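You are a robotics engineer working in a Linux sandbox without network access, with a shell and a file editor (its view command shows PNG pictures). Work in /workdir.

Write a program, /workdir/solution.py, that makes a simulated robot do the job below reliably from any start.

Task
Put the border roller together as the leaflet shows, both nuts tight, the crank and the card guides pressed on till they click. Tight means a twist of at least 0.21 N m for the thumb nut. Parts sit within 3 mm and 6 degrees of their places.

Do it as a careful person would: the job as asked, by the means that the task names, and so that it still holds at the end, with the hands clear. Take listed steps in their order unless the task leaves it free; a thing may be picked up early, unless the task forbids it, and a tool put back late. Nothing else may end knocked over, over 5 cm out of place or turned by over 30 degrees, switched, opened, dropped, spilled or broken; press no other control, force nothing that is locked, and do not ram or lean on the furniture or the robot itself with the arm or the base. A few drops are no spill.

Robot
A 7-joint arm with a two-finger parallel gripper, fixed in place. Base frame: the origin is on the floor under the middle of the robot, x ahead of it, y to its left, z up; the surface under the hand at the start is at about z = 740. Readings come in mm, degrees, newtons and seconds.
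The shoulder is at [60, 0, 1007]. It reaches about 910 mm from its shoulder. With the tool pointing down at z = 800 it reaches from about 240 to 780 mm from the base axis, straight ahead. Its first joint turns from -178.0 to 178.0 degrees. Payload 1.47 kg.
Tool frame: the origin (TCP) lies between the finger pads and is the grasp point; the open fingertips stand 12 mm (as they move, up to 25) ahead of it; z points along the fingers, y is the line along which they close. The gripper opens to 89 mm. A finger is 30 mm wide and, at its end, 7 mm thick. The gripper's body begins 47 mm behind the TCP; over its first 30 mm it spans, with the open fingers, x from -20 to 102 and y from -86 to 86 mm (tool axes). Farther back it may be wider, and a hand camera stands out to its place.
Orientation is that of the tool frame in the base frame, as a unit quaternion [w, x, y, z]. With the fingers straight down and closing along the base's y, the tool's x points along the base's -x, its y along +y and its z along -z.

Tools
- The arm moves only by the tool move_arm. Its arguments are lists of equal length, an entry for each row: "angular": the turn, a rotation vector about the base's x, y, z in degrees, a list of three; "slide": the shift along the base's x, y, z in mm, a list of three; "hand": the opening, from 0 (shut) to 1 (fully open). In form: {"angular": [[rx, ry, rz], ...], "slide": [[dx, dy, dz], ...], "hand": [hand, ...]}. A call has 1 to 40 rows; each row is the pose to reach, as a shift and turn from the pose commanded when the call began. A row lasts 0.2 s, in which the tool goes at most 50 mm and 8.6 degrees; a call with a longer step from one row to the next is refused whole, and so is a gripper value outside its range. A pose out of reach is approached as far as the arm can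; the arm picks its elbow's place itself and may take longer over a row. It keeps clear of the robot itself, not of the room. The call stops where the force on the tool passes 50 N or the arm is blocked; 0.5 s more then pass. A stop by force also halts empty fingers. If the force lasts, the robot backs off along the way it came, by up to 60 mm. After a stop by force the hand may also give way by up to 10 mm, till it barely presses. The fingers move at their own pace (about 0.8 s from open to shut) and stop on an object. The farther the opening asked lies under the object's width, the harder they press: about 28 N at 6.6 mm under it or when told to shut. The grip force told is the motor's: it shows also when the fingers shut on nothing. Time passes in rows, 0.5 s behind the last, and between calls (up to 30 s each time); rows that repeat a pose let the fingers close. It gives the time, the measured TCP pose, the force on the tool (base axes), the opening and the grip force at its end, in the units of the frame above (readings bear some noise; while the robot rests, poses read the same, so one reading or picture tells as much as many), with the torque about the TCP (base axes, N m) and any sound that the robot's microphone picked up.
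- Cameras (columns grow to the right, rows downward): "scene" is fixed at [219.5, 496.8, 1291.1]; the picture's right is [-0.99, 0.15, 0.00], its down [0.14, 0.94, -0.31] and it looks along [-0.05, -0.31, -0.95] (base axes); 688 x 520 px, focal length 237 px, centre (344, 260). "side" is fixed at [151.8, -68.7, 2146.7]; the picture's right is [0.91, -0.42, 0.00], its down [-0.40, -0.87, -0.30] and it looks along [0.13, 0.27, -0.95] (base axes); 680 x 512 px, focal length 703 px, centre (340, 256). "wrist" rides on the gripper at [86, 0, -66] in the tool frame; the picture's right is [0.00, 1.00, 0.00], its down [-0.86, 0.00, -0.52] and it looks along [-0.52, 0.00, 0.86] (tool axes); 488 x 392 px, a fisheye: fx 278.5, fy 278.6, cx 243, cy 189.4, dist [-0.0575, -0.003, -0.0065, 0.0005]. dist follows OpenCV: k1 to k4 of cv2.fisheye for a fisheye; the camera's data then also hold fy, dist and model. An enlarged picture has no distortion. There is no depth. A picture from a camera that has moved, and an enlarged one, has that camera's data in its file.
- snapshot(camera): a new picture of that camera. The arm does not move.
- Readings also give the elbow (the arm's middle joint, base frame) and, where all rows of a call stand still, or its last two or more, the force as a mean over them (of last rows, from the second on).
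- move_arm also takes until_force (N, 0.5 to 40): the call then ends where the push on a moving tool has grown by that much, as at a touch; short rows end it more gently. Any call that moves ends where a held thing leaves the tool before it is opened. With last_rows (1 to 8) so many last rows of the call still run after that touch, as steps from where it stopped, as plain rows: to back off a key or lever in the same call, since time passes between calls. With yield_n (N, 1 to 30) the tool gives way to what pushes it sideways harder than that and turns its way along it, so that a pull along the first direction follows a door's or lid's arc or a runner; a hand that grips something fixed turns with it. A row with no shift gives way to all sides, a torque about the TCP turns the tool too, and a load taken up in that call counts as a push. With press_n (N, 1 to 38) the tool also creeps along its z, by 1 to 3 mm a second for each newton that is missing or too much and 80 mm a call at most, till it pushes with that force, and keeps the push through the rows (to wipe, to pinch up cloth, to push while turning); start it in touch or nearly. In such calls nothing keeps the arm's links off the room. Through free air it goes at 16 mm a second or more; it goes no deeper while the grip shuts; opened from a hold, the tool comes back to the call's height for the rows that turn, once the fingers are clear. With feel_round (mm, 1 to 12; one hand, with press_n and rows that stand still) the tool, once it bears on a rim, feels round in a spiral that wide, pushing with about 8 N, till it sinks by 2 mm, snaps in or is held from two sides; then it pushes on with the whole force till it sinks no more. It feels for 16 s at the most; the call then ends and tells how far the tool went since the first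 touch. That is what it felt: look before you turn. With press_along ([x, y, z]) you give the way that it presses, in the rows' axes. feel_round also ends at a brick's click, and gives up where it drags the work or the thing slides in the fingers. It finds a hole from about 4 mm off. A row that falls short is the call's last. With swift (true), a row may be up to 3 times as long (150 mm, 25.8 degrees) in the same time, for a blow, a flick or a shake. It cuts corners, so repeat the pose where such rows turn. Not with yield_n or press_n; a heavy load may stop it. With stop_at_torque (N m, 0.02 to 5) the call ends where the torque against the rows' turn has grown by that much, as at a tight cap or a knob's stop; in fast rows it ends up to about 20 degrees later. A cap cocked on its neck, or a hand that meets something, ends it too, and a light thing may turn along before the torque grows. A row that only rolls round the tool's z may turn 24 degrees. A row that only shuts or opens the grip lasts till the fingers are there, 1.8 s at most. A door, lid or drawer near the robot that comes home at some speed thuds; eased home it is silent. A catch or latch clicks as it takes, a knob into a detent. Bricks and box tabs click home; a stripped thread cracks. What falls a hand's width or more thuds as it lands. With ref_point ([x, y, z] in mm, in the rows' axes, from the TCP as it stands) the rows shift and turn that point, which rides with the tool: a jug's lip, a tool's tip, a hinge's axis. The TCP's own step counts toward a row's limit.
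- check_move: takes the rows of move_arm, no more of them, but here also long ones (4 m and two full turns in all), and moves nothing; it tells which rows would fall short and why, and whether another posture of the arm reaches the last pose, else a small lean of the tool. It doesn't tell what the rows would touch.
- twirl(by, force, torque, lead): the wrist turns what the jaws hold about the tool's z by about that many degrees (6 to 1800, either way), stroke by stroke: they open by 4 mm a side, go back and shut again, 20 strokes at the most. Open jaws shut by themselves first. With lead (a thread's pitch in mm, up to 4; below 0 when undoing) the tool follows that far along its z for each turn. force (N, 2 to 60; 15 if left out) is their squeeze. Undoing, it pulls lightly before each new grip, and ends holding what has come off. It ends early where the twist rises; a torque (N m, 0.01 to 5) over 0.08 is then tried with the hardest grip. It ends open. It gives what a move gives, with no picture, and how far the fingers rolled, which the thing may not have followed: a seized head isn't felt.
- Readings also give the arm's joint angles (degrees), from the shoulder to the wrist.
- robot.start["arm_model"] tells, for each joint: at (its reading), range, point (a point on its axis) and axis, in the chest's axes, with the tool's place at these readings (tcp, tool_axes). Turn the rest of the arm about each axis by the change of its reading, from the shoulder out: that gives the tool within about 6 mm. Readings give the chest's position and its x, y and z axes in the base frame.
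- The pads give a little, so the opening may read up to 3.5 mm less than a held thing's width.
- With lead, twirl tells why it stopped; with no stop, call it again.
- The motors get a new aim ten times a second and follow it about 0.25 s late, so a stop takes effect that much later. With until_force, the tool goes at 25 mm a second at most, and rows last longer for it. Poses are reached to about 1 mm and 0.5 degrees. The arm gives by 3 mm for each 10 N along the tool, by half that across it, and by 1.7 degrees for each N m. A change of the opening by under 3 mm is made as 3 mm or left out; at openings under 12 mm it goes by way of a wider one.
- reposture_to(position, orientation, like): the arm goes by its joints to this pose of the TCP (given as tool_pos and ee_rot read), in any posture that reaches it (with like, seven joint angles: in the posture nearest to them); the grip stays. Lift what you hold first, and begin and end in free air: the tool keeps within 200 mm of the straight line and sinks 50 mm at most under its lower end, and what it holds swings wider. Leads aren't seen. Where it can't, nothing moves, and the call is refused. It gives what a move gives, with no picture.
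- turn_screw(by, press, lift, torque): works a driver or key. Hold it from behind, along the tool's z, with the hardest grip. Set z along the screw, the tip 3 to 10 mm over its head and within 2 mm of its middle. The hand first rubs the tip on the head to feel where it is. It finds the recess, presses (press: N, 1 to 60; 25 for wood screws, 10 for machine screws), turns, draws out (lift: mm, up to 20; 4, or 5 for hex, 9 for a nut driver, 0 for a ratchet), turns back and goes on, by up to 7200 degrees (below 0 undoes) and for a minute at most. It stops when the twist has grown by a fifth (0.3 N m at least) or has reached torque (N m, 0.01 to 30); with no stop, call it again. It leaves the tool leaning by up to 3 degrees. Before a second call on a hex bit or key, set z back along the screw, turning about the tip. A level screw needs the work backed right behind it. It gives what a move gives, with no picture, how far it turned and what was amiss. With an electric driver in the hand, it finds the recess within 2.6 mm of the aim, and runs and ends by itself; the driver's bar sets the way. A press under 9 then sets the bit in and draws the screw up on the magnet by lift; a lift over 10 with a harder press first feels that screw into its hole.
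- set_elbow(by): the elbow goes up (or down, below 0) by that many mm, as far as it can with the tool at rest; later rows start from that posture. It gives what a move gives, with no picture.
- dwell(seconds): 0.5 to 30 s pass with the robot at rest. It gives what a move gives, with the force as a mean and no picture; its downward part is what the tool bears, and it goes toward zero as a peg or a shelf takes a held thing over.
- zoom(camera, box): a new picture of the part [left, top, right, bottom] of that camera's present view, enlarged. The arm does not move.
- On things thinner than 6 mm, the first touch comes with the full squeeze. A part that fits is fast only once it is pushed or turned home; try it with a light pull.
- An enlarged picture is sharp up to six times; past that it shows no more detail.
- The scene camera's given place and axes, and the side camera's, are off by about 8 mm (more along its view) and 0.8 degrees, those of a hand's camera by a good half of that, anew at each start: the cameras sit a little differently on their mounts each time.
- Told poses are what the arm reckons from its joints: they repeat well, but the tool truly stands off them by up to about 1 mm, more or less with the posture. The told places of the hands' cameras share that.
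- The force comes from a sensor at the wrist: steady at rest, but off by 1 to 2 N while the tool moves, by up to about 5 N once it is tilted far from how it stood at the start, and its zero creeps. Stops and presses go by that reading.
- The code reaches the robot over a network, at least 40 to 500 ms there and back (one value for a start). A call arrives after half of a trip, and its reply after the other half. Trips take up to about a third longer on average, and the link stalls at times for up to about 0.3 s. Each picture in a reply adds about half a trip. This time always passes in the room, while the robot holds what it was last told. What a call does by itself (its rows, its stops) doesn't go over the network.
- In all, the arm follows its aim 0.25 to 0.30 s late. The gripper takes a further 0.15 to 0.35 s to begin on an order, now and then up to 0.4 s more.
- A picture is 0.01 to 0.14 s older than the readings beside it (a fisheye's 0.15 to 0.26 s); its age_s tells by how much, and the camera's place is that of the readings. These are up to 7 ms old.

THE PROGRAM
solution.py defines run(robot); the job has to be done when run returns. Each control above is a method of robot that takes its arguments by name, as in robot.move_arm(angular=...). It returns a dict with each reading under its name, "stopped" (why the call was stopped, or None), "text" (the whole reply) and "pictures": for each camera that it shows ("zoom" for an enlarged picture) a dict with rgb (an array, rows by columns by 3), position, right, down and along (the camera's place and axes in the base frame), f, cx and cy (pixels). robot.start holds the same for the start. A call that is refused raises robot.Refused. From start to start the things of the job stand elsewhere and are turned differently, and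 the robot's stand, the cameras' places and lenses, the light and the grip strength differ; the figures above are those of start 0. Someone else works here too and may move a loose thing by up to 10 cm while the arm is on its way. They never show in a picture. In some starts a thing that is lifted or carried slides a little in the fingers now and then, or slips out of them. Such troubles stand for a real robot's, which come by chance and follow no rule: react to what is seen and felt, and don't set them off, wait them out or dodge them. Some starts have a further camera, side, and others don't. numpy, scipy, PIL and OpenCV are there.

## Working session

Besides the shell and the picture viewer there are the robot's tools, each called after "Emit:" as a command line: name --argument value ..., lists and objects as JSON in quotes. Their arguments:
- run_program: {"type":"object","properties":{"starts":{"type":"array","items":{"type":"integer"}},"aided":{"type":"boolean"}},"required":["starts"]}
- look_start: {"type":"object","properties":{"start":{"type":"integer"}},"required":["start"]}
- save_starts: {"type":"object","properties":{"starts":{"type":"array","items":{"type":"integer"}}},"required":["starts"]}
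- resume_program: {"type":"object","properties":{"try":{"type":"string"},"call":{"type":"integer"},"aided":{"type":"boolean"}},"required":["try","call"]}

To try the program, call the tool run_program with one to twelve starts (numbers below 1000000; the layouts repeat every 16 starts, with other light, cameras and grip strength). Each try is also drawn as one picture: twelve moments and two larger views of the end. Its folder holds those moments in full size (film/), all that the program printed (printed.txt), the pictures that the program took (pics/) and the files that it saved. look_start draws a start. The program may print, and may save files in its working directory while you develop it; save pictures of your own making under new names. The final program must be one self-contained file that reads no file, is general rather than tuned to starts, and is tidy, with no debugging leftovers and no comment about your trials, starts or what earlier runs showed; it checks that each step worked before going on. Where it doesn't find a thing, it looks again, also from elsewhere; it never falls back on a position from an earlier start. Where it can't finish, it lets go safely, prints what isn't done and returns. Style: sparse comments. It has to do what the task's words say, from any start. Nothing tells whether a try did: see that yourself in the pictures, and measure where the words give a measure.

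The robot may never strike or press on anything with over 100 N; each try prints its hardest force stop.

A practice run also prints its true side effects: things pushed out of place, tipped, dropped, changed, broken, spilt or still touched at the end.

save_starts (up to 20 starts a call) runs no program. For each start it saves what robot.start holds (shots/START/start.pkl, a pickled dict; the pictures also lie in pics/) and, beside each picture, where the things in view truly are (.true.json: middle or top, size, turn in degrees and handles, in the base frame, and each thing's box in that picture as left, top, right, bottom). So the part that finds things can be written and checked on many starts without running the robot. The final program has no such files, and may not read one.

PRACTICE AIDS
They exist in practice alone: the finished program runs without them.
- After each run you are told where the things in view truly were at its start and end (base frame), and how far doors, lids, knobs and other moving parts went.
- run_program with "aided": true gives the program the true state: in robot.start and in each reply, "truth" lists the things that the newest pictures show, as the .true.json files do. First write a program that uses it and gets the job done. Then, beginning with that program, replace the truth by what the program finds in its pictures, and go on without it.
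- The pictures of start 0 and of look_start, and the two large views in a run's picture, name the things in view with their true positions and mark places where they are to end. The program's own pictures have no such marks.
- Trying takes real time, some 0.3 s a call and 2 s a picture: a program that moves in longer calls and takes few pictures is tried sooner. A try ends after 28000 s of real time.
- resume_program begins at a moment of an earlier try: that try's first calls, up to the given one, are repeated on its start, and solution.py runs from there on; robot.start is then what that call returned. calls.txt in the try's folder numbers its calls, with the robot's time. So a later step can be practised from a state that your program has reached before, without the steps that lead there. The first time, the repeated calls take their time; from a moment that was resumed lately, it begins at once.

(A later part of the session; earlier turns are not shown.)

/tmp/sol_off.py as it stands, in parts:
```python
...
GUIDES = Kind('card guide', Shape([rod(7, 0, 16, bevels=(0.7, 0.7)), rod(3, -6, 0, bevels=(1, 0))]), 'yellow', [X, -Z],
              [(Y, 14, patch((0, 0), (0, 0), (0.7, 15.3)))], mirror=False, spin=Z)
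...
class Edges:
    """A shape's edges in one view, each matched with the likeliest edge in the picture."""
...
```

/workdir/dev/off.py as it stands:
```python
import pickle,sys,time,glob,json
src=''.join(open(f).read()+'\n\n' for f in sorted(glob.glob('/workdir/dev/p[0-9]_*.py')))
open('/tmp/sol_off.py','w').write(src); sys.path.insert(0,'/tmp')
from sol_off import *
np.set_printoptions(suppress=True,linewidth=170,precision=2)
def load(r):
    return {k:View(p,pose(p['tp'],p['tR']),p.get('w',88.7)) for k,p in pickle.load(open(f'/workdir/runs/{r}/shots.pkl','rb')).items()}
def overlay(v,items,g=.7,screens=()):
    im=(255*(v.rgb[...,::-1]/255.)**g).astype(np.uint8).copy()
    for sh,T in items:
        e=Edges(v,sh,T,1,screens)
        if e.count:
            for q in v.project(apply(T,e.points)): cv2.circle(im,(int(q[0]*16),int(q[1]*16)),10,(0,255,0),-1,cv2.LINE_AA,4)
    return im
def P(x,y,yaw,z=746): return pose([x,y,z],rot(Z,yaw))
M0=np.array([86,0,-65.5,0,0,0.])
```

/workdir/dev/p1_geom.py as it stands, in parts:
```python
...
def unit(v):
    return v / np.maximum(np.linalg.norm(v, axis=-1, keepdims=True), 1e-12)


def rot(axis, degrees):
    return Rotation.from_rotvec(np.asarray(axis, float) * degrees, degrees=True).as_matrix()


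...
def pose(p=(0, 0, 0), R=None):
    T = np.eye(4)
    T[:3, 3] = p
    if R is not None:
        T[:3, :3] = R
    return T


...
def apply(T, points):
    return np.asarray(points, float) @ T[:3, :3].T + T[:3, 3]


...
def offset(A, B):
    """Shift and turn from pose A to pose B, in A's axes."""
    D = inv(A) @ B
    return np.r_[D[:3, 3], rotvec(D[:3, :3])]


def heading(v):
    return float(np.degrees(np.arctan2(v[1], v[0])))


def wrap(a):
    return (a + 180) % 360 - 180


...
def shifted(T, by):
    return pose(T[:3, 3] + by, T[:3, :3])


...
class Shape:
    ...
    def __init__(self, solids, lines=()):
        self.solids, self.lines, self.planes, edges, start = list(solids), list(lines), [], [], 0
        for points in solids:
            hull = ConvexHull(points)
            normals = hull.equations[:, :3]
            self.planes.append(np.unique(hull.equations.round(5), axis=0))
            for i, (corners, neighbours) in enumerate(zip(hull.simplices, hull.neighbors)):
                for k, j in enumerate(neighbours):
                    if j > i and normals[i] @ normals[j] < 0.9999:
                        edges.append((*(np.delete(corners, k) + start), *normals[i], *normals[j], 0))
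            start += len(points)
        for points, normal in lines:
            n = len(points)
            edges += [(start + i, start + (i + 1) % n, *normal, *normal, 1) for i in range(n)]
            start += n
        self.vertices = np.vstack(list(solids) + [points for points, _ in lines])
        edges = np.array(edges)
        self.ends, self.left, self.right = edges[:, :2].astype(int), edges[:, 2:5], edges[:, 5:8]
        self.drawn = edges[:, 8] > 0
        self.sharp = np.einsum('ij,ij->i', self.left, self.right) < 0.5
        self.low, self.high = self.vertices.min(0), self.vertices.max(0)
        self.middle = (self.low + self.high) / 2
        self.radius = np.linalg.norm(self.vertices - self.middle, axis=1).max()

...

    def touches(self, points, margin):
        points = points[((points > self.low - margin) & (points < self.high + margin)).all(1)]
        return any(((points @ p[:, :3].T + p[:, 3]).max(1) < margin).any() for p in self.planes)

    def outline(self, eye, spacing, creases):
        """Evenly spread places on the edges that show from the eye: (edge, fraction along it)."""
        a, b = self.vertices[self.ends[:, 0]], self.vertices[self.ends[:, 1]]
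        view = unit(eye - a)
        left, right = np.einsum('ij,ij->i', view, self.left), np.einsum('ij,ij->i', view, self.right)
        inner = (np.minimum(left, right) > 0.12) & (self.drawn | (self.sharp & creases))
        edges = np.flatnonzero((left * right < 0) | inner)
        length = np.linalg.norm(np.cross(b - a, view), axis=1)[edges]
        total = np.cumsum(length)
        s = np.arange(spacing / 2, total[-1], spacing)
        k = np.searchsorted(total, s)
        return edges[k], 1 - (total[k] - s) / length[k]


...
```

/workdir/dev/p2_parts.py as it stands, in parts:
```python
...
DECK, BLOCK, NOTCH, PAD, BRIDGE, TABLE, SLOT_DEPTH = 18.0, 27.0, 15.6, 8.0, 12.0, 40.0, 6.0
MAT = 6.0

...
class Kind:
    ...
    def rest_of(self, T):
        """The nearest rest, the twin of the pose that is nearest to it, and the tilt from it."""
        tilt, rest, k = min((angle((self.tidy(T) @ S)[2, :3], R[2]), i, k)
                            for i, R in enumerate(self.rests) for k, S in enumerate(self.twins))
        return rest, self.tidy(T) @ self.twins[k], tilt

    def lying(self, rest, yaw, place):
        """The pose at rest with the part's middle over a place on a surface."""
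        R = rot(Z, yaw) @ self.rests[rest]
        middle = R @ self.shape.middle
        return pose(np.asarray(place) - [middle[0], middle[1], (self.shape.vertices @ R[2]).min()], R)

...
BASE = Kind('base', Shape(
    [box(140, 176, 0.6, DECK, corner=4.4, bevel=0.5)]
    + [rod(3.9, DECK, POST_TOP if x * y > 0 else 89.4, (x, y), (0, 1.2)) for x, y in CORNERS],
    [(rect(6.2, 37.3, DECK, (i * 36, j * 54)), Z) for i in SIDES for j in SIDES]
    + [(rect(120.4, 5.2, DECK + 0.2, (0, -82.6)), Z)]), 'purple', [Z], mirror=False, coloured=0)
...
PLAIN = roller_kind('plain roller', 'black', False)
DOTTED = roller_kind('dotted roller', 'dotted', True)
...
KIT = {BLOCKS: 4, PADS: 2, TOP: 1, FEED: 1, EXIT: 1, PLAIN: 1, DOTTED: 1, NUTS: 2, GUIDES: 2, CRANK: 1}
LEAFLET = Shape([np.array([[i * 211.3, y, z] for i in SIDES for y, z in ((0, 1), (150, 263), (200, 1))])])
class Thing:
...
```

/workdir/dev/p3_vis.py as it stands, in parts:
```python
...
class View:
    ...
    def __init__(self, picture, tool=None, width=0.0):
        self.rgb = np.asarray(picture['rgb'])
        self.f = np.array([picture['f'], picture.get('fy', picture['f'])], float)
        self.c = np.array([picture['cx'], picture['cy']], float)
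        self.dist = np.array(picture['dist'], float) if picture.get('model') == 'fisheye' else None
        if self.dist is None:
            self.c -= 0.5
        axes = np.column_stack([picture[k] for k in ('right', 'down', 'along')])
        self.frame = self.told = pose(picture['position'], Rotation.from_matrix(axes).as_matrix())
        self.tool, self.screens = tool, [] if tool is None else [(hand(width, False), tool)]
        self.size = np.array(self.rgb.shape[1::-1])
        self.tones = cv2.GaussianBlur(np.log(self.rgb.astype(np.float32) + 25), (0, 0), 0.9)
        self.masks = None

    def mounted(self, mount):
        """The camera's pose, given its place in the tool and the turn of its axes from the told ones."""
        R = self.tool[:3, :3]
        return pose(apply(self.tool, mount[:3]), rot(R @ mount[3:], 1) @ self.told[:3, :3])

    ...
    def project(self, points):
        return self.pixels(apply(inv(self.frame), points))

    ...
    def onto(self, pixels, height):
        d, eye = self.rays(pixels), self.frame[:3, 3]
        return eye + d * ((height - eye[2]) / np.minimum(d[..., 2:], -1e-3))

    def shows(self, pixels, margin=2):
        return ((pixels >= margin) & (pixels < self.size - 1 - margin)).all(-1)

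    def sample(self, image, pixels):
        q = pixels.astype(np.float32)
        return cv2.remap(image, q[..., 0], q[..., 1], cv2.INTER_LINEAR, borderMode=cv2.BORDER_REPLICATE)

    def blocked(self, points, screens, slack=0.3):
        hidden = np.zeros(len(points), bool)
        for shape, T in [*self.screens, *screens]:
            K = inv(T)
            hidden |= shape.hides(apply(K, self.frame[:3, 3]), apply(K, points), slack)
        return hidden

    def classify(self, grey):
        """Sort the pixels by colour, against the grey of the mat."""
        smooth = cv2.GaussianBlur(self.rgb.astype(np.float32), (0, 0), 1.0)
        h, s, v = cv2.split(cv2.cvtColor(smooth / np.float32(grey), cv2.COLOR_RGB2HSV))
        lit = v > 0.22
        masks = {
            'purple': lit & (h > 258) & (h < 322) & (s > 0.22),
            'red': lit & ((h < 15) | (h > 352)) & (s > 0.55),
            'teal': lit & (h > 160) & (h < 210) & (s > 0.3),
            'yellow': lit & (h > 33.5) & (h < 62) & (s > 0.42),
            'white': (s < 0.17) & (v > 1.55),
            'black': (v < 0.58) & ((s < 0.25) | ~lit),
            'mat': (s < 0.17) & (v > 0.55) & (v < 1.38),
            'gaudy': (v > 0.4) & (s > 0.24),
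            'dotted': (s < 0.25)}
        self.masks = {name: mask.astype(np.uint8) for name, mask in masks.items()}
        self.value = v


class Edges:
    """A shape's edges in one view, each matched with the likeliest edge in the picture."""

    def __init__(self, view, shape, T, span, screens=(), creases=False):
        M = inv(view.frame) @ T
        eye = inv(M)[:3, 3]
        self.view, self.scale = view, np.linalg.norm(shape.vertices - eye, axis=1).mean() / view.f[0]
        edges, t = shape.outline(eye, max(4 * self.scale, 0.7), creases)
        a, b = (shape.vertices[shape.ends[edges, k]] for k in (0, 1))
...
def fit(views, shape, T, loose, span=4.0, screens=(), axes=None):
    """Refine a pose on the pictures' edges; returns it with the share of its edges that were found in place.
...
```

View /tmp/m.png

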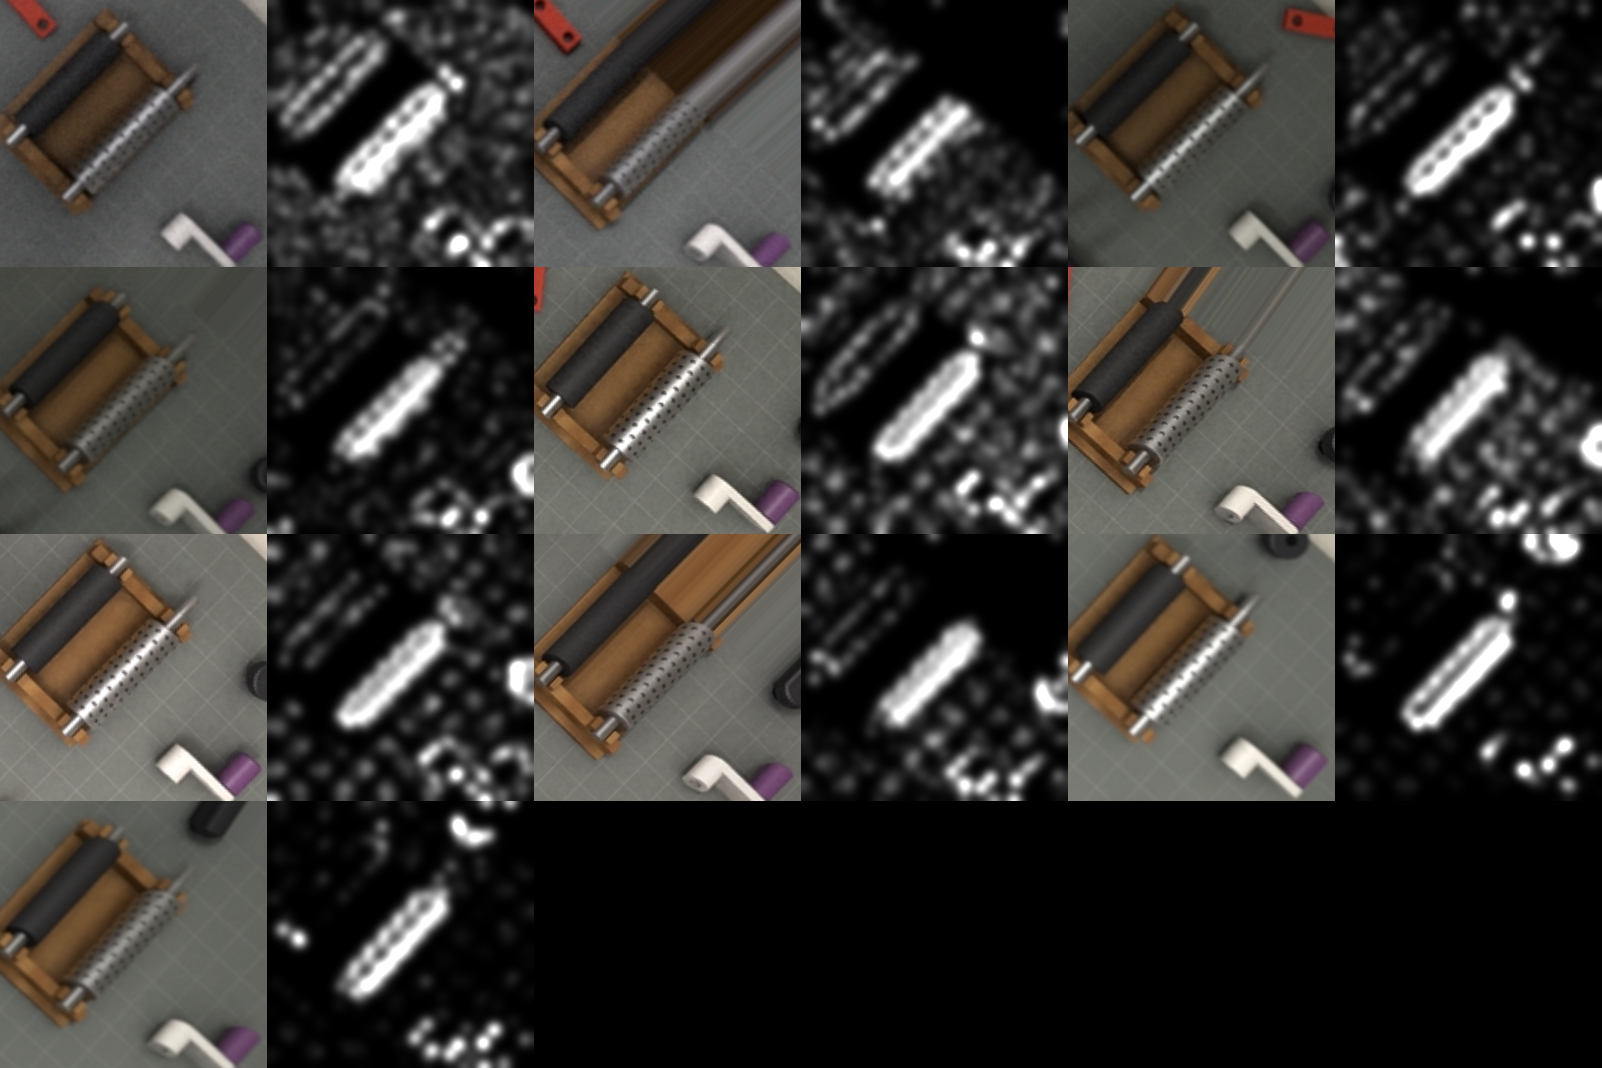

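```bash
cd /workdir; python3 - <<'E'
p='dev/p3_vis.py'; s=open(p).read()
a=s.index("    def classify(self"); b=s.index("class Edges")
s=s[:a].rstrip()+"\n\n\n"+s[b:]
s=s.replace("        self.masks = None\n","")
open(p,'w').write(s)
p='dev/p1_geom.py'; s=open(p).read()
a=s.index("        hidden = np.zeros(len(points), bool)\n        for planes in self.planes:"); b=s.index("    def touches")
s=s[:a]+'''        hidden, rays = np.zeros(len(points), bool), unit(points - eye)
        for planes, (centre, radius) in zip(self.planes, self.balls):
            near = np.flatnonzero(((centre - eye) ** 2).sum() - (rays @ (centre - eye)) ** 2 < radius ** 2)
            gap = planes[:, :3] @ eye + planes[:, 3] + slack
            rate = (points[near] - eye) @ planes[:, :3].T
            t = -gap / np.where(np.abs(rate) < 1e-9, 1e-9, rate)
            hidden[near] |= np.where(rate < 0, t, 0).max(1) < np.where(rate >= 0, t, 1).min(1).clip(max=1)
        return hidden

'''+s[b:]
s=s.replace('''        self.low, self.high = self.vertices.min(0)''','''        self.balls = [(s.mean(0), np.linalg.norm(s - s.mean(0), axis=1).max()) for s in solids]
        self.low, self.high = self.vertices.min(0)''')
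a=s.index("    def touches"); b=s.index("    def outline")
s=s[:a]+'''    def touches(self, points, margin):
        points = points[((points > self.low - margin) & (points < self.high + margin)).all(1)]
        for planes, (centre, radius) in zip(self.planes, self.balls):
            near = points[((points - centre) ** 2).sum(1) < (radius + margin) ** 2]
            if ((near @ planes[:, :3].T + planes[:, 3]).max(1) < margin).any():
                return True
        return False

'''+s[b:]
open(p,'w').write(s)
E
cat > dev/p4_find.py <<'E'
def disc(radius):
    return cv2.getStructuringElement(cv2.MORPH_ELLIPSE, (2 * radius + 1,) * 2)


def colour_masks(rgb, seen):
    """Sort pixels by colour, against the mat: the darkest grey that is widespread."""
    smooth = cv2.GaussianBlur(rgb, (0, 0), 1.0)
    pixels = smooth[seen][::7] + 1
    pixels = pixels[np.ptp(pixels, axis=1) < 0.3 * pixels.max(1)]
    level, grey = np.log(pixels.mean(1)), np.float32(100)
    for middle in np.arange(3.4, 5.5, 0.04):
        if np.sum(np.abs(level - middle) < 0.15) > 0.2 * len(level):
            grey = np.median(pixels[np.abs(level - middle - 0.15) < 0.3], axis=0)
            break
    h, s, v = cv2.split(cv2.cvtColor(smooth / grey, cv2.COLOR_RGB2HSV))
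    lit = v > 0.22
    dy, dx = np.gradient(np.log(smooth.mean(2) + 25))
    (yy, xy), xx = np.gradient(dy), np.gradient(dx, axis=1)
    spots = np.clip((xx + yy) / 2 - np.hypot((xx - yy) / 2, xy) - 0.002, 0, 0.006) * ((s < 0.3) & (v > 0.4))
    spots = cv2.GaussianBlur(spots, (0, 0), 4)
    masks = {
        'purple': lit & (h > 258) & (h < 322) & (s > 0.22),
        'red': lit & ((h < 15) | (h > 352)) & (s > 0.55),
        'teal': lit & (h > 160) & (h < 210) & (s > 0.3),
        'yellow': lit & (h > 33.5) & (h < 62) & (s > 0.42),
        'wood': lit & (h > 12) & (h < 33.5) & (s > 0.35),
        'white': (s < 0.17) & (v > 1.55),
        'black': (v < 0.58) & ((s < 0.25) | ~lit),
        'mat': (s < 0.17) & (v > 0.55) & (v < 1.38),
        'dotted': spots > max(2.2e-4, 2.5 * np.median(spots[seen]))}
    return {name: (mask & seen).astype(np.uint8) for name, mask in masks.items()}


class Chart:
    """A view redrawn on a level plane just over the floor, one pixel to the mm, and sorted by colour."""

    def __init__(self, view, floor, screens=()):
        self.view, self.floor, self.screens, self.height = view, floor, screens, floor + 10
        self.eye = view.frame[:3, 3]
        middle = view.onto(view.c, self.height)[:2]
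        spread = view.onto(np.array(list(product((0, 0.5, 1), repeat=2))) * view.size, self.height)[:, :2]
        self.corner = np.maximum(spread.min(0), middle - 500).round()
        size = ((np.minimum(spread.max(0), middle + 500) - self.corner) // 4 * 4 + 4).astype(int)
        grid = self.place(np.dstack(np.meshgrid(np.arange(size[0]), np.arange(size[1]))))
        pixels, coarse = view.project(grid), grid[2::4, 2::4]
        hidden = view.blocked(coarse.reshape(-1, 3), screens).reshape(coarse.shape[:2]).astype(np.uint8)
        self.seen = view.shows(pixels) & (cv2.dilate(hidden, disc(1)).repeat(4, 0).repeat(4, 1) == 0)
        grain = np.linalg.norm([*middle, self.height] - self.eye) / view.f[0]
        self.rgb = view.sample(cv2.GaussianBlur(view.rgb.astype(np.float32), (0, 0), 0.4 / grain), pixels)
        self.masks = colour_masks(self.rgb, self.seen) if self.seen.any() else {}

    def place(self, cells):
        return np.concatenate([cells + self.corner, np.full((*np.shape(cells)[:-1], 1), self.height)], -1)

    def cells(self, points):
        d = points - self.eye
        return self.eye[:2] + d[..., :2] * (self.height - self.eye[2]) / np.minimum(d[..., 2:], -1) - self.corner

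    def shadow(self, shape, T, corner=(0, 0), size=None):
        """The pixels that a shape covers."""
        mask = np.zeros(self.seen.shape if size is None else (size, size), np.uint8)
        for solid in shape.solids:
            outline = cv2.convexHull(((self.cells(apply(T, solid)) - corner) * 16).astype(np.int32))
            cv2.fillConvexPoly(mask, outline, 1, shift=4)
        return mask

    def guesses(self, kind, signed, blob):
        """Poses at rest whose outline suits a blob of colour, best first."""
        x, y, w, h = blob
        centre, half = np.array([x + w // 2, y + h // 2]), int(1.5 * kind.coloured.radius) + 10
        margin = half + 8
        window = np.pad(signed, margin + 1)[y:y + h + 2 * margin, x:x + w + 2 * margin]
        found, stride = [], 6 if kind.coloured.radius > 40 else 12
        for rest, R in enumerate(kind.rests):
            round_from_above = kind.spin is not None and abs(R[2] @ kind.spin) > 0.9
            for yaw in range(0, 1 if round_from_above else 180 if len(kind.twins) > 1 and not rest else 360, stride):
                T = kind.lying(rest, yaw, [*(centre + self.corner), self.floor])
                T = shifted(T, [*(centre - self.cells(apply(T, kind.coloured.middle))), 0])
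                inside = self.shadow(kind.coloured, T, centre - half, 2 * half + 1)
                rim = cv2.dilate(inside, disc(5)) - cv2.dilate(inside, disc(1))
                stencil = (inside / inside.sum() - rim / rim.sum()).astype(np.float32) / 2
                _, score, _, at = cv2.minMaxLoc(cv2.matchTemplate(window, stencil, cv2.TM_CCORR))
                shift = np.add(at, (x, y)) - 9 - centre
                shift = shift * (self.eye[2] - apply(T, kind.coloured.middle)[2]) / (self.eye[2] - self.height)
                found.append((score, rest, yaw, shifted(T, [*shift, 0])))
        best = []
        for guess in sorted(found, key=lambda g: -g[0]):
            if guess[0] > max(0.4, best[0][0] - 0.15 if best else 0) and all(
                    other[1] != guess[1] or abs(wrap(other[2] - guess[2])) > 40 for other in best):
                best.append(guess)
        return [(score, T) for score, _, _, T in best[:6]]

    def find(self, kind, lifts=(0,)):
        """The things of a kind that lie in view."""
        if not self.masks:
            return []
        mask, things = self.masks[kind.colour].copy(), []
        signed = (2 * mask.astype(np.float32) - 1) * np.where(self.seen, 1, 0.2).astype(np.float32)
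        least = 0.4 * np.prod(np.sort(kind.coloured.high - kind.coloured.low)[:2])
        if kind.coloured.radius > 40:
            least *= 2
        for _ in range(14):
            _, labels, stats, _ = cv2.connectedComponentsWithStats(cv2.morphologyEx(mask, cv2.MORPH_OPEN, disc(1)))
            blobs = [i for i in np.argsort(stats[:, 4]) if i and stats[i, 4] > least]
            if not blobs:
                break
            fits = []
            for (score, T), lift in product(self.guesses(kind, signed, stats[blobs[0], :4]), lifts):
                ray = kind.middle(T) - self.eye
                T, share = fit([self.view], kind.shape, shifted(T, ray * lift / ray[2]), LYING, 5, self.screens)
                fits.append(Thing(kind, T, share * score))
            best = max(fits, key=lambda thing: thing.merit, default=None)
            if best and best.merit > 0.25:
                things.append(best)
                mask[cv2.dilate(self.shadow(kind.shape, best.T), disc(2)) > 0] = 0
            else:
                mask[labels == blobs[0]] = 0
        return things

    def find_leaflet(self, origin, toward):
        """The leaflet's pose, from its white foot on the mat."""
        contrast = self.masks['white'].astype(np.float32) - self.masks['mat']
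        stencil = np.full((14, 122), -1, np.float32)
        stencil[7:, 8:-8] = 1
        grid = np.dstack([*np.meshgrid(np.arange(-520.0, 520, 4), np.arange(300.0, 900, 4)), np.zeros((150, 260))])
        found = []
        for yaw in np.arange(-50, 51, 1.5) + toward - 90:
            T = pose([*origin[:2], self.floor], rot(Z, yaw))
            match = cv2.matchTemplate(self.view.sample(contrast, self.cells(apply(T, grid))), stencil, cv2.TM_CCORR)
            _, score, _, (i, j) = cv2.minMaxLoc(match)
            found.append((score / stencil.size, T @ pose(grid[j + 7, i + 61] - 2 * (X + Y))))
        score, T = max(found, key=lambda f: f[0])
        return T if score > 0.6 else None
E
git mv 2>/dev/null; mv dev/p4_arm.py dev/p5_arm.py
sed -i 's/^MAT = 6.0/MAT = 6.0\nLYING = (6, 6, 1.5, 2, 2, 8)/' dev/p2_parts.py
cat > /tmp/c.py <<'E'
import sys; sys.path.insert(0,'/workdir/dev')
from off import *
out=[]
for s in (1,2,4,10,15):
    V=load(f'008_start{s}'); m,TB=pickle.load(open(f'runs/008_start{s}/cal.pkl','rb'))
    st=pickle.load(open(f'runs/008_start{s}/start.pkl','rb'))
    for v in V.values(): v.frame=v.mounted(m)
    t=time.time(); c=Chart(V['s_2'],746); L=c.find_leaflet([60,0],heading(TB[:3,3]-[60,0,0])); t1=time.time()
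    B=c.find(BASE); print(s,'leaflet',L[:3,3],heading(L[:,0]),'%.1fs'%(t1-t),[(round(b.merit,2),offset(TB,b.T)) for b in B],'%.1fs'%(time.time()-t1))
    for k in sys.argv[1:]:
        v=V[k]; t=time.time(); c=Chart(v,746,[(LEAFLET,L),(BASE.shape,TB)]); items=[]; line=''
        for kind in KIT:
            for th in c.find(kind,(0,7) if kind in (PLAIN,DOTTED) else (0,)):
                tr=[np.linalg.norm(np.array(x['centre'])-th.middle) for x in st['truth'] if x['name']==kind.name]
                line+=' %s:%.2f/%d/%s'%(kind.name[:5],th.merit,kind.rest_of(th.T)[0],'%.0f'%min(tr) if tr else '-'); items.append((kind.shape,th.T))
        print('  ',k,'%.1fs'%(time.time()-t),line)
        out.append(overlay(v,items+[(LEAFLET,L)]))
while len(out)%4: out.append(out[0]*0)
cv2.imwrite('/tmp/m.png',np.vstack([np.hstack(out[i:i+4]) for i in range(0,len(out),4)]))
E
python3 /tmp/c.py z_1 z_2 z_3
```

```text
1 leaflet [510.51 474.8  746.  ] -45.77262238601509 0.5s [(0.64, array([-2.14,  1.33, -0.43, -0.35,  0.4 ,  0.09]))] 1.0s
   z_1 7.4s  press:0.61/2/1 press:0.74/2/0 plain:0.60/0/7 thumb:0.28/1/11 thumb:0.50/2/6 thumb:0.30/1/121 thumb:0.34/1/149 thumb:0.30/1/120 thumb:0.27/1/121 thumb:0.27/1/121 thumb:0.27/1/121 thumb:0.27/1/121 thumb:0.27/1/121 thumb:0.27/1/121 thumb:0.27/1/121 crank:0.60/0/-
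   z_2 5.4s  beari:0.44/3/1 beari:0.62/0/2 press:0.60/2/1 press:0.67/2/1 top b:0.71/0/2 feed :0.64/0/1 plain:0.59/0/8 plain:0.27/0/272 dotte:0.35/0/9 thumb:0.31/1/146 thumb:0.41/1/277 thumb:0.41/1/277 thumb:0.41/1/277 thumb:0.41/1/277 thumb:0.41/1/277 thumb:0.41/1/277 thumb:0.41/1/277 thumb:0.41/1/277 thumb:0.41/1/277 thumb:0.41/1/277 thumb:0.41/1/277 card :0.48/0/1 card :0.40/0/174 card :0.35/0/174 card :0.35/0/174 card :0.35/0/174 card :0.35/0/174 card :0.35/0/174 card :0.35/0/174 card :0.35/0/174 card :0.35/0/174 card :0.35/0/174 crank:0.28/1/-
   z_3 8.7s  beari:0.78/3/1 beari:0.77/3/1 beari:0.45/0/1 beari:0.44/0/2 top b:0.81/0/1 exit :0.47/0/3 plain:0.29/0/436 thumb:0.28/1/470 thumb:0.29/1/470 thumb:0.29/1/470 thumb:0.29/1/470 thumb:0.29/1/470 thumb:0.29/1/470 thumb:0.29/1/470 thumb:0.29/1/470 thumb:0.29/1/470 thumb:0.29/1/470 thumb:0.29/1/470 card :0.38/0/173 card :0.34/0/75 card :0.35/0/79 card :0.36/0/112 card :0.40/0/112 card :0.40/0/112 card :0.40/0/112 card :0.40/0/112 card :0.40/0/112 card :0.40/0/112 card :0.40/0/112 card :0.40/0/112
2 leaflet [529.84 494.83 746.  ] -45.3639361343313 0.5s [(0.78, array([ 1.52, -1.12,  0.09,  0.3 , -0.31,  0.05]))] 0.9s
   z_1 5.5s  press:0.82/2/2 press:0.75/2/1 plain:0.59/0/1 dotte:0.33/0/14 thumb:0.73/0/3 thumb:0.87/0/2 thumb:0.27/1/150 thumb:0.27/1/152 thumb:0.27/1/152 thumb:0.27/1/152 thumb:0.27/1/152 thumb:0.27/1/152 thumb:0.27/1/152 thumb:0.27/1/152 thumb:0.27/1/152 crank:0.54/0/-
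   z_2 6.4s  beari:0.61/0/3 press:0.81/2/1 feed :0.64/0/3 exit :0.39/0/4 plain:0.70/0/8 dotte:0.34/0/9 thumb:0.88/0/1 thumb:0.25/1/143 thumb:0.25/1/143 thumb:0.25/1/143 thumb:0.25/1/143 thumb:0.25/1/143 thumb:0.25/1/143 thumb:0.25/1/143 thumb:0.25/1/143 thumb:0.25/1/143 crank:0.35/0/-
   z_3 28.4s  beari:0.38/0/3 beari:0.39/0/3 beari:0.39/3/4 beari:0.49/0/1 top b:0.81/0/2 feed :0.82/0/2 feed :0.25/3/8 feed :0.25/3/8 feed :0.25/3/8 feed :0.25/3/8 feed :0.25/3/8 feed :0.25/3/8 feed :0.25/3/8 feed :0.25/3/8 feed :0.25/3/8 feed :0.25/3/8 feed :0.25/3/8 feed :0.25/3/8 exit :0.91/0/1 plain:0.26/0/392 card :0.37/0/261 card :0.37/0/261 card :0.37/0/261 card :0.37/0/261 card :0.37/0/261 card :0.37/0/261 card :0.37/0/261 card :0.37/0/261 card :0.37/0/261 card :0.37/0/261 card :0.37/0/261 card :0.37/0/261 card :0.37/0/261 card :0.37/0/261
4 leaflet [654.42 453.98 746.  ] -48.48915173089744 0.4s [(0.8, array([-1.14,  2.78,  1.26,  0.03, -0.05,  0.17]))] 1.0s
   z_1 7.1s  beari:0.59/0/4 press:0.76/2/1 press:0.83/2/5 plain:0.48/0/2 dotte:0.25/0/400 thumb:0.75/0/1 thumb:0.33/2/112 thumb:0.79/1/8 thumb:0.30/1/269 thumb:0.28/1/269 thumb:0.28/1/269 thumb:0.28/1/269 thumb:0.28/1/269 thumb:0.28/1/269 thumb:0.28/1/269 thumb:0.28/1/269 card :0.26/0/6 card :0.40/0/81 card :0.45/0/81 card :0.45/0/81 card :0.45/0/81 card :0.45/0/81 card :0.45/0/81 card :0.45/0/81 card :0.45/0/81 card :0.45/0/81 card :0.45/0/81 card :0.45/0/81 card :0.45/0/81 card :0.45/0/81 crank:0.36/1/-
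   z_2 7.2s  beari:0.76/3/2 beari:0.74/0/5 press:0.80/2/3 press:0.85/1/5 top b:0.86/0/6 feed :0.80/0/4 exit :0.71/0/4 plain:0.63/0/4 dotte:0.43/0/9 thumb:0.81/0/3 thumb:0.35/1/147 thumb:0.26/1/140 thumb:0.25/1/140 thumb:0.25/1/140 thumb:0.25/1/140 thumb:0.25/1/140 thumb:0.25/1/140 thumb:0.25/1/140 thumb:0.25/1/140 thumb:0.25/1/140 thumb:0.25/1/140 crank:0.30/0/-
   z_3 8.6s  beari:0.64/0/2 beari:0.46/0/3 beari:0.58/0/4 top b:0.70/0/2 feed :0.74/0/1 exit :0.93/0/2 card :0.26/0/248 card :0.32/0/248 card :0.25/0/248 card :0.25/0/248 card :0.25/0/248 card :0.25/0/248 card :0.25/0/248 card :0.25/0/248 card :0.25/0/248 card :0.25/0/248 card :0.25/0/248
10 leaflet [593.54 504.11 746.  ] -46.1561253268487 0.4s [(0.76, array([-0.86,  1.87,  0.18,  0.22, -0.33, -0.17]))] 1.0s
   z_1 6.3s  beari:0.73/2/15 press:0.56/1/8 plain:0.59/0/1 dotte:0.37/0/24 dotte:0.43/0/17 thumb:0.88/0/0 thumb:0.85/0/1 thumb:0.26/1/247 card :0.39/0/166 card :0.35/0/166 card :0.35/0/166 card :0.35/0/166 card :0.35/0/166 card :0.35/0/166 card :0.35/0/166 card :0.35/0/166 card :0.35/0/166 card :0.35/0/166 card :0.35/0/166 card :0.35/0/166 card :0.35/0/166 crank:0.66/0/-
   z_2 6.3s  beari:0.86/3/1 press:0.63/2/2 top b:0.71/0/1 feed :0.78/0/1 exit :0.77/0/1 plain:0.69/0/10 dotte:0.42/0/13 thumb:0.30/1/538 thumb:0.28/1/538 thumb:0.28/1/538 thumb:0.28/1/538 thumb:0.28/1/538 thumb:0.28/1/538 thumb:0.28/1/538 thumb:0.28/1/538 thumb:0.28/1/538 thumb:0.28/1/538 thumb:0.28/1/538 thumb:0.28/1/538 card :0.45/0/153 card :0.27/0/168 card :0.30/0/168 card :0.30/0/168 card :0.30/0/168 card :0.30/0/168 card :0.30/0/168 card :0.30/0/168 card :0.30/0/168 card :0.30/0/168 card :0.30/0/168
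   z_3 7.4s  beari:0.63/0/1 beari:0.50/0/2 press:0.74/2/2 top b:0.79/0/3 feed :0.71/0/2 exit :0.92/0/2 card :0.26/0/333 card :0.34/0/351 card :0.42/0/295 card :0.41/0/295 card :0.41/0/295 card :0.41/0/295 card :0.41/0/295 card :0.41/0/295 card :0.41/0/295 card :0.41/0/295 card :0.41/0/295 card :0.41/0/295
15 leaflet [699.48 479.16 746.  ] -46.68908403999428 0.4s [(0.79, array([-2.31,  0.92, -0.24, -0.11,  0.13, -0.02]))] 0.9s
   z_1 4.5s  press:0.73/2/2 press:0.79/2/1 plain:0.51/0/9 dotte:0.52/0/24 thumb:0.26/1/80 thumb:0.28/1/84 thumb:0.85/0/1 thumb:0.80/0/1 crank:0.27/0/-
   z_2 5.6s  beari:0.57/0/1 press:0.82/2/2 top b:0.65/0/2 feed :0.67/0/1 plain:0.62/0/10 dotte:0.49/0/13 thumb:0.36/1/82 thumb:0.36/1/82 thumb:0.36/1/82 thumb:0.36/1/82 thumb:0.36/1/82 thumb:0.36/1/82 thumb:0.36/1/82 thumb:0.36/1/82 thumb:0.36/1/82 thumb:0.36/1/82 thumb:0.36/1/82 thumb:0.36/1/82 thumb:0.36/1/82 card :0.62/0/1 crank:0.31/0/-
   z_3 5.4s  beari:0.52/0/2 beari:0.39/0/2 beari:0.39/0/2 beari:0.48/0/5 top b:0.78/0/3 feed :0.84/0/2 exit :0.35/3/8 card :0.62/0/4 card :0.44/0/179 card :0.39/0/142 card :0.43/0/143 card :0.43/0/143 card :0.43/0/143 card :0.43/0/143 card :0.43/0/143 card :0.43/0/143 card :0.43/0/143 card :0.43/0/143 card :0.43/0/143 card :0.43/0/143 card :0.43/0/143
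```

```bash
cd /workdir; python3 - <<'E'
p='dev/p4_find.py'; s=open(p).read()
a=s.index("    def find(self, kind"); b=s.index("    def find_leaflet")
s=s[:a]+'''    def find(self, kind, lifts=(0,)):
        """The things of a kind that lie in view."""
        if not self.masks:
            return []
        sizes = np.sort(kind.coloured.high - kind.coloured.low)
        least, things = 0.35 * sizes[0] * sizes[2], []
        blobs = [self.masks[kind.colour]]
        while blobs:
            _, labels, stats, _ = cv2.connectedComponentsWithStats(cv2.morphologyEx(blobs.pop(), cv2.MORPH_OPEN, disc(1)))
            for i in 1 + np.flatnonzero((stats[1:, 4] > least) & (stats[1:, 4] < 60 * least)):
                blob = labels == i
                signed = np.where(blob, 1, np.where(self.seen, -1, -0.2)).astype(np.float32)
                fits = []
                for (score, T), lift in product(self.guesses(kind, signed, stats[i, :4]), lifts):
                    ray = kind.middle(T) - self.eye
                    T, share = fit([self.view], kind.shape, shifted(T, ray * lift / ray[2]), LYING, 5, self.screens)
                    fits.append(Thing(kind, T, share * score))
                best = max(fits, key=lambda thing: thing.merit, default=None)
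                if best and best.merit > 0.25:
                    things.append(best)
                    rest = blob & (cv2.dilate(self.shadow(kind.shape, best.T), disc(3)) == 0)
                    if least < rest.sum() < blob.sum() - least:
                        blobs.append(rest.astype(np.uint8))
        return things

'''+s[b:]
open(p,'w').write(s)
E
python3 /tmp/c.py z_1 z_2 z_3 && cp /tmp/m.png /tmp/m1.png
```

```text
1 leaflet [510.51 474.8  746.  ] -45.77262238601509 0.5s [(0.64, array([-2.14,  1.33, -0.43, -0.35,  0.4 ,  0.09]))] 1.4s
   z_1 4.3s  press:0.74/2/0 press:0.60/2/1 plain:0.60/0/7 thumb:0.42/1/15 thumb:0.30/1/121 thumb:0.27/1/150 thumb:0.32/1/129 thumb:0.33/1/134 crank:0.60/0/-
   z_2 4.4s  beari:0.29/2/19 beari:0.62/0/2 press:0.67/2/1 press:0.59/2/1 top b:0.71/0/2 feed :0.64/0/1 plain:0.58/0/8 plain:0.27/0/272 dotte:0.35/0/9 thumb:0.31/1/146 thumb:0.41/1/277 thumb:0.35/1/304 thumb:0.37/1/334 card :0.40/0/174 card :0.48/0/1 crank:0.28/1/-
   z_3 4.8s  beari:0.45/0/1 beari:0.78/3/1 beari:0.77/3/1 beari:0.44/0/2 top b:0.81/0/1 exit :0.47/0/3 plain:0.29/0/436 thumb:0.29/1/470 thumb:0.35/1/449 card :0.34/0/301 card :0.38/0/173 card :0.34/0/75 card :0.47/0/93 card :0.53/0/111 card :0.32/0/187 card :0.37/0/315
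2 leaflet [529.84 494.83 746.  ] -45.3639361343313 0.5s [(0.78, array([ 1.52, -1.12,  0.09,  0.3 , -0.31,  0.05]))] 1.3s
   z_1 2.6s  press:0.75/2/1 press:0.82/2/2 plain:0.60/0/1 dotte:0.33/0/14 thumb:0.73/0/3 thumb:0.27/1/150 thumb:0.87/0/2 crank:0.54/0/-
   z_2 5.6s  beari:0.61/0/3 press:0.81/2/1 feed :0.64/0/3 exit :0.39/0/4 plain:0.69/0/8 dotte:0.34/0/9 thumb:0.25/1/143 thumb:0.88/0/1 thumb:0.28/1/199 thumb:0.25/2/170 crank:0.35/0/-
   z_3 3.8s  beari:0.39/0/3 beari:0.49/0/1 beari:0.39/3/4 top b:0.81/0/2 feed :0.82/0/2 exit :0.91/0/1 plain:0.26/0/390 thumb:0.26/1/500 card :0.31/0/214 card :0.29/0/256
4 leaflet [654.42 453.98 746.  ] -48.48915173089744 0.4s [(0.8, array([-1.13,  2.79,  1.25,  0.02, -0.06,  0.17]))] 1.6s
   z_1 4.9s  beari:0.59/0/4 press:0.76/2/1 press:0.83/2/5 dotte:0.27/0/403 dotte:0.53/0/16 thumb:0.30/1/269 thumb:0.75/0/1 thumb:0.79/1/8 card :0.40/0/81 card :0.26/0/6 crank:0.36/1/-
   z_2 6.7s  beari:0.76/3/2 beari:0.74/0/5 press:0.79/2/3 press:0.85/1/5 top b:0.86/0/6 feed :0.80/0/4 exit :0.71/0/4 plain:0.63/0/4 dotte:0.39/0/4 thumb:0.26/1/145 thumb:0.81/0/3 thumb:0.28/1/105 thumb:0.35/1/124 crank:0.30/0/-
   z_3 7.0s  beari:0.64/0/2 beari:0.46/0/3 beari:0.58/0/4 top b:0.70/0/2 feed :0.74/0/1 exit :0.93/0/2 thumb:0.26/1/551 card :0.26/0/248 card :0.28/0/334 card :0.30/0/264 card :0.45/0/233
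10 leaflet [593.54 504.11 746.  ] -46.1561253268487 0.5s [(0.76, array([-0.86,  1.87,  0.18,  0.22, -0.33, -0.17]))] 1.6s
   z_1 3.2s  beari:0.73/2/15 press:0.56/1/8 plain:0.59/0/1 dotte:0.37/0/24 thumb:0.88/0/0 thumb:0.85/0/1 card :0.39/0/166 card :0.50/0/159 crank:0.66/0/-
   z_2 4.0s  beari:0.85/3/1 press:0.63/2/2 top b:0.71/0/1 feed :0.78/0/1 exit :0.77/0/1 plain:0.67/0/3 dotte:0.42/0/13 thumb:0.33/1/178 thumb:0.30/1/538 card :0.30/0/168 card :0.57/0/166 card :0.50/0/154
   z_3 6.0s  beari:0.63/0/1 beari:0.50/0/2 press:0.74/2/2 top b:0.79/0/3 feed :0.71/0/2 exit :0.92/0/2 card :0.42/0/295 card :0.33/0/351 card :0.41/0/312
15 leaflet [699.48 479.16 746.  ] -46.68908403999428 0.4s [(0.79, array([-2.31,  0.92, -0.24, -0.11,  0.13, -0.02]))] 0.8s
   z_1 3.0s  press:0.73/2/2 press:0.79/2/1 dotte:0.52/0/24 thumb:0.85/0/1 thumb:0.80/0/1 crank:0.27/0/-
   z_2 4.6s  beari:0.57/0/1 press:0.82/2/2 top b:0.65/0/2 feed :0.67/0/1 plain:0.61/0/3 dotte:0.49/0/13 thumb:0.36/1/82 thumb:0.29/1/150 card :0.62/0/1 crank:0.31/0/-
   z_3 3.5s  beari:0.52/0/2 beari:0.39/0/2 beari:0.48/0/5 beari:0.39/0/2 top b:0.78/0/3 feed :0.84/0/2 exit :0.35/3/8 card :0.62/0/4 card :0.44/0/179 card :0.39/0/142 card :0.37/0/159
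```

```bash
cd /workdir; cat > /tmp/d.py <<'E'
import sys; sys.path.insert(0,'/workdir/dev')
from off import *
out=[]
for s in (1,2,4,10):
    V=load(f'008_start{s}'); m,TB=pickle.load(open(f'runs/008_start{s}/cal.pkl','rb'))
    st=pickle.load(open(f'runs/008_start{s}/start.pkl','rb'))
    v=V['z_2']; v.frame=v.mounted(m); c=Chart(v,746,[(BASE.shape,TB)])
    for x in st['truth']:
        if x['name']=='card guide':
            q=c.cells(np.array(x['centre'])).round().astype(int); sl=np.s_[q[1]-25:q[1]+25,q[0]-25:q[0]+25]
            mask=c.masks['yellow']; _,lab,stt,_=cv2.connectedComponentsWithStats(mask); i=lab[q[1],q[0]]
            g=c.guesses(GUIDES,np.where(lab==i,1,-1).astype(np.float32),stt[i,:4])
            f=[fit([v],GUIDES.shape,T,LYING,5) for _,T in g]
            print(s,x['yaw'],stt[i,4],[(round(a[0],2),round(b[1],2),round(heading(b[0][:,2]))) for a,b in zip(g,f)])
            p=v.project(np.array(x['centre'])).round().astype(int)
            o=cv2.resize(v.rgb[p[1]-20:p[1]+20,p[0]-20:p[0]+20,::-1],(240,240),interpolation=cv2.INTER_CUBIC)
            if f:
                e=Edges(v,GUIDES.shape,f[0][0],1)
                for a in v.project(apply(f[0][0],e.points)): cv2.circle(o,tuple(((a-p+20.5)*6).astype(int).tolist()),2,(0,255,0),-1)
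            out.append(np.hstack([o,cv2.resize(cv2.cvtColor(mask[sl]*255,cv2.COLOR_GRAY2BGR),(240,240))]))
while len(out)%3: out.append(out[0]*0)
cv2.imwrite('/tmp/m.png',np.vstack([np.hstack(out[i:i+3]) for i in range(0,len(out),3)]))
E
python3 /tmp/d.py
```

```text
1 123.0 368 [(0.94, 0.0, -36), (0.91, 0.0, 156), (0.79, 0.0, -90)]
1 -69.0 308 [(0.9, 0.0, -90), (0.89, 0.53, 72), (0.88, 0.0, -108)]
2 112.0 290 [(0.92, 0.0, -48), (0.91, 0.0, -90), (0.86, 0.0, 132)]
2 -13.0 374 [(0.93, 0.0, 144), (0.89, 0.0, -48)]
4 -73.0 361 [(0.95, 0.0, 108), (0.91, 0.0, -84)]
4 141.0 290 [(0.92, 0.0, -48), (0.85, 0.0, 132), (0.83, 0.0, -90)]
10 142.0 333 [(0.92, 0.0, -24), (0.89, 0.0, 144)]
10 -61.0 346 [(0.91, 0.0, 108), (0.89, 0.0, -72)]
```

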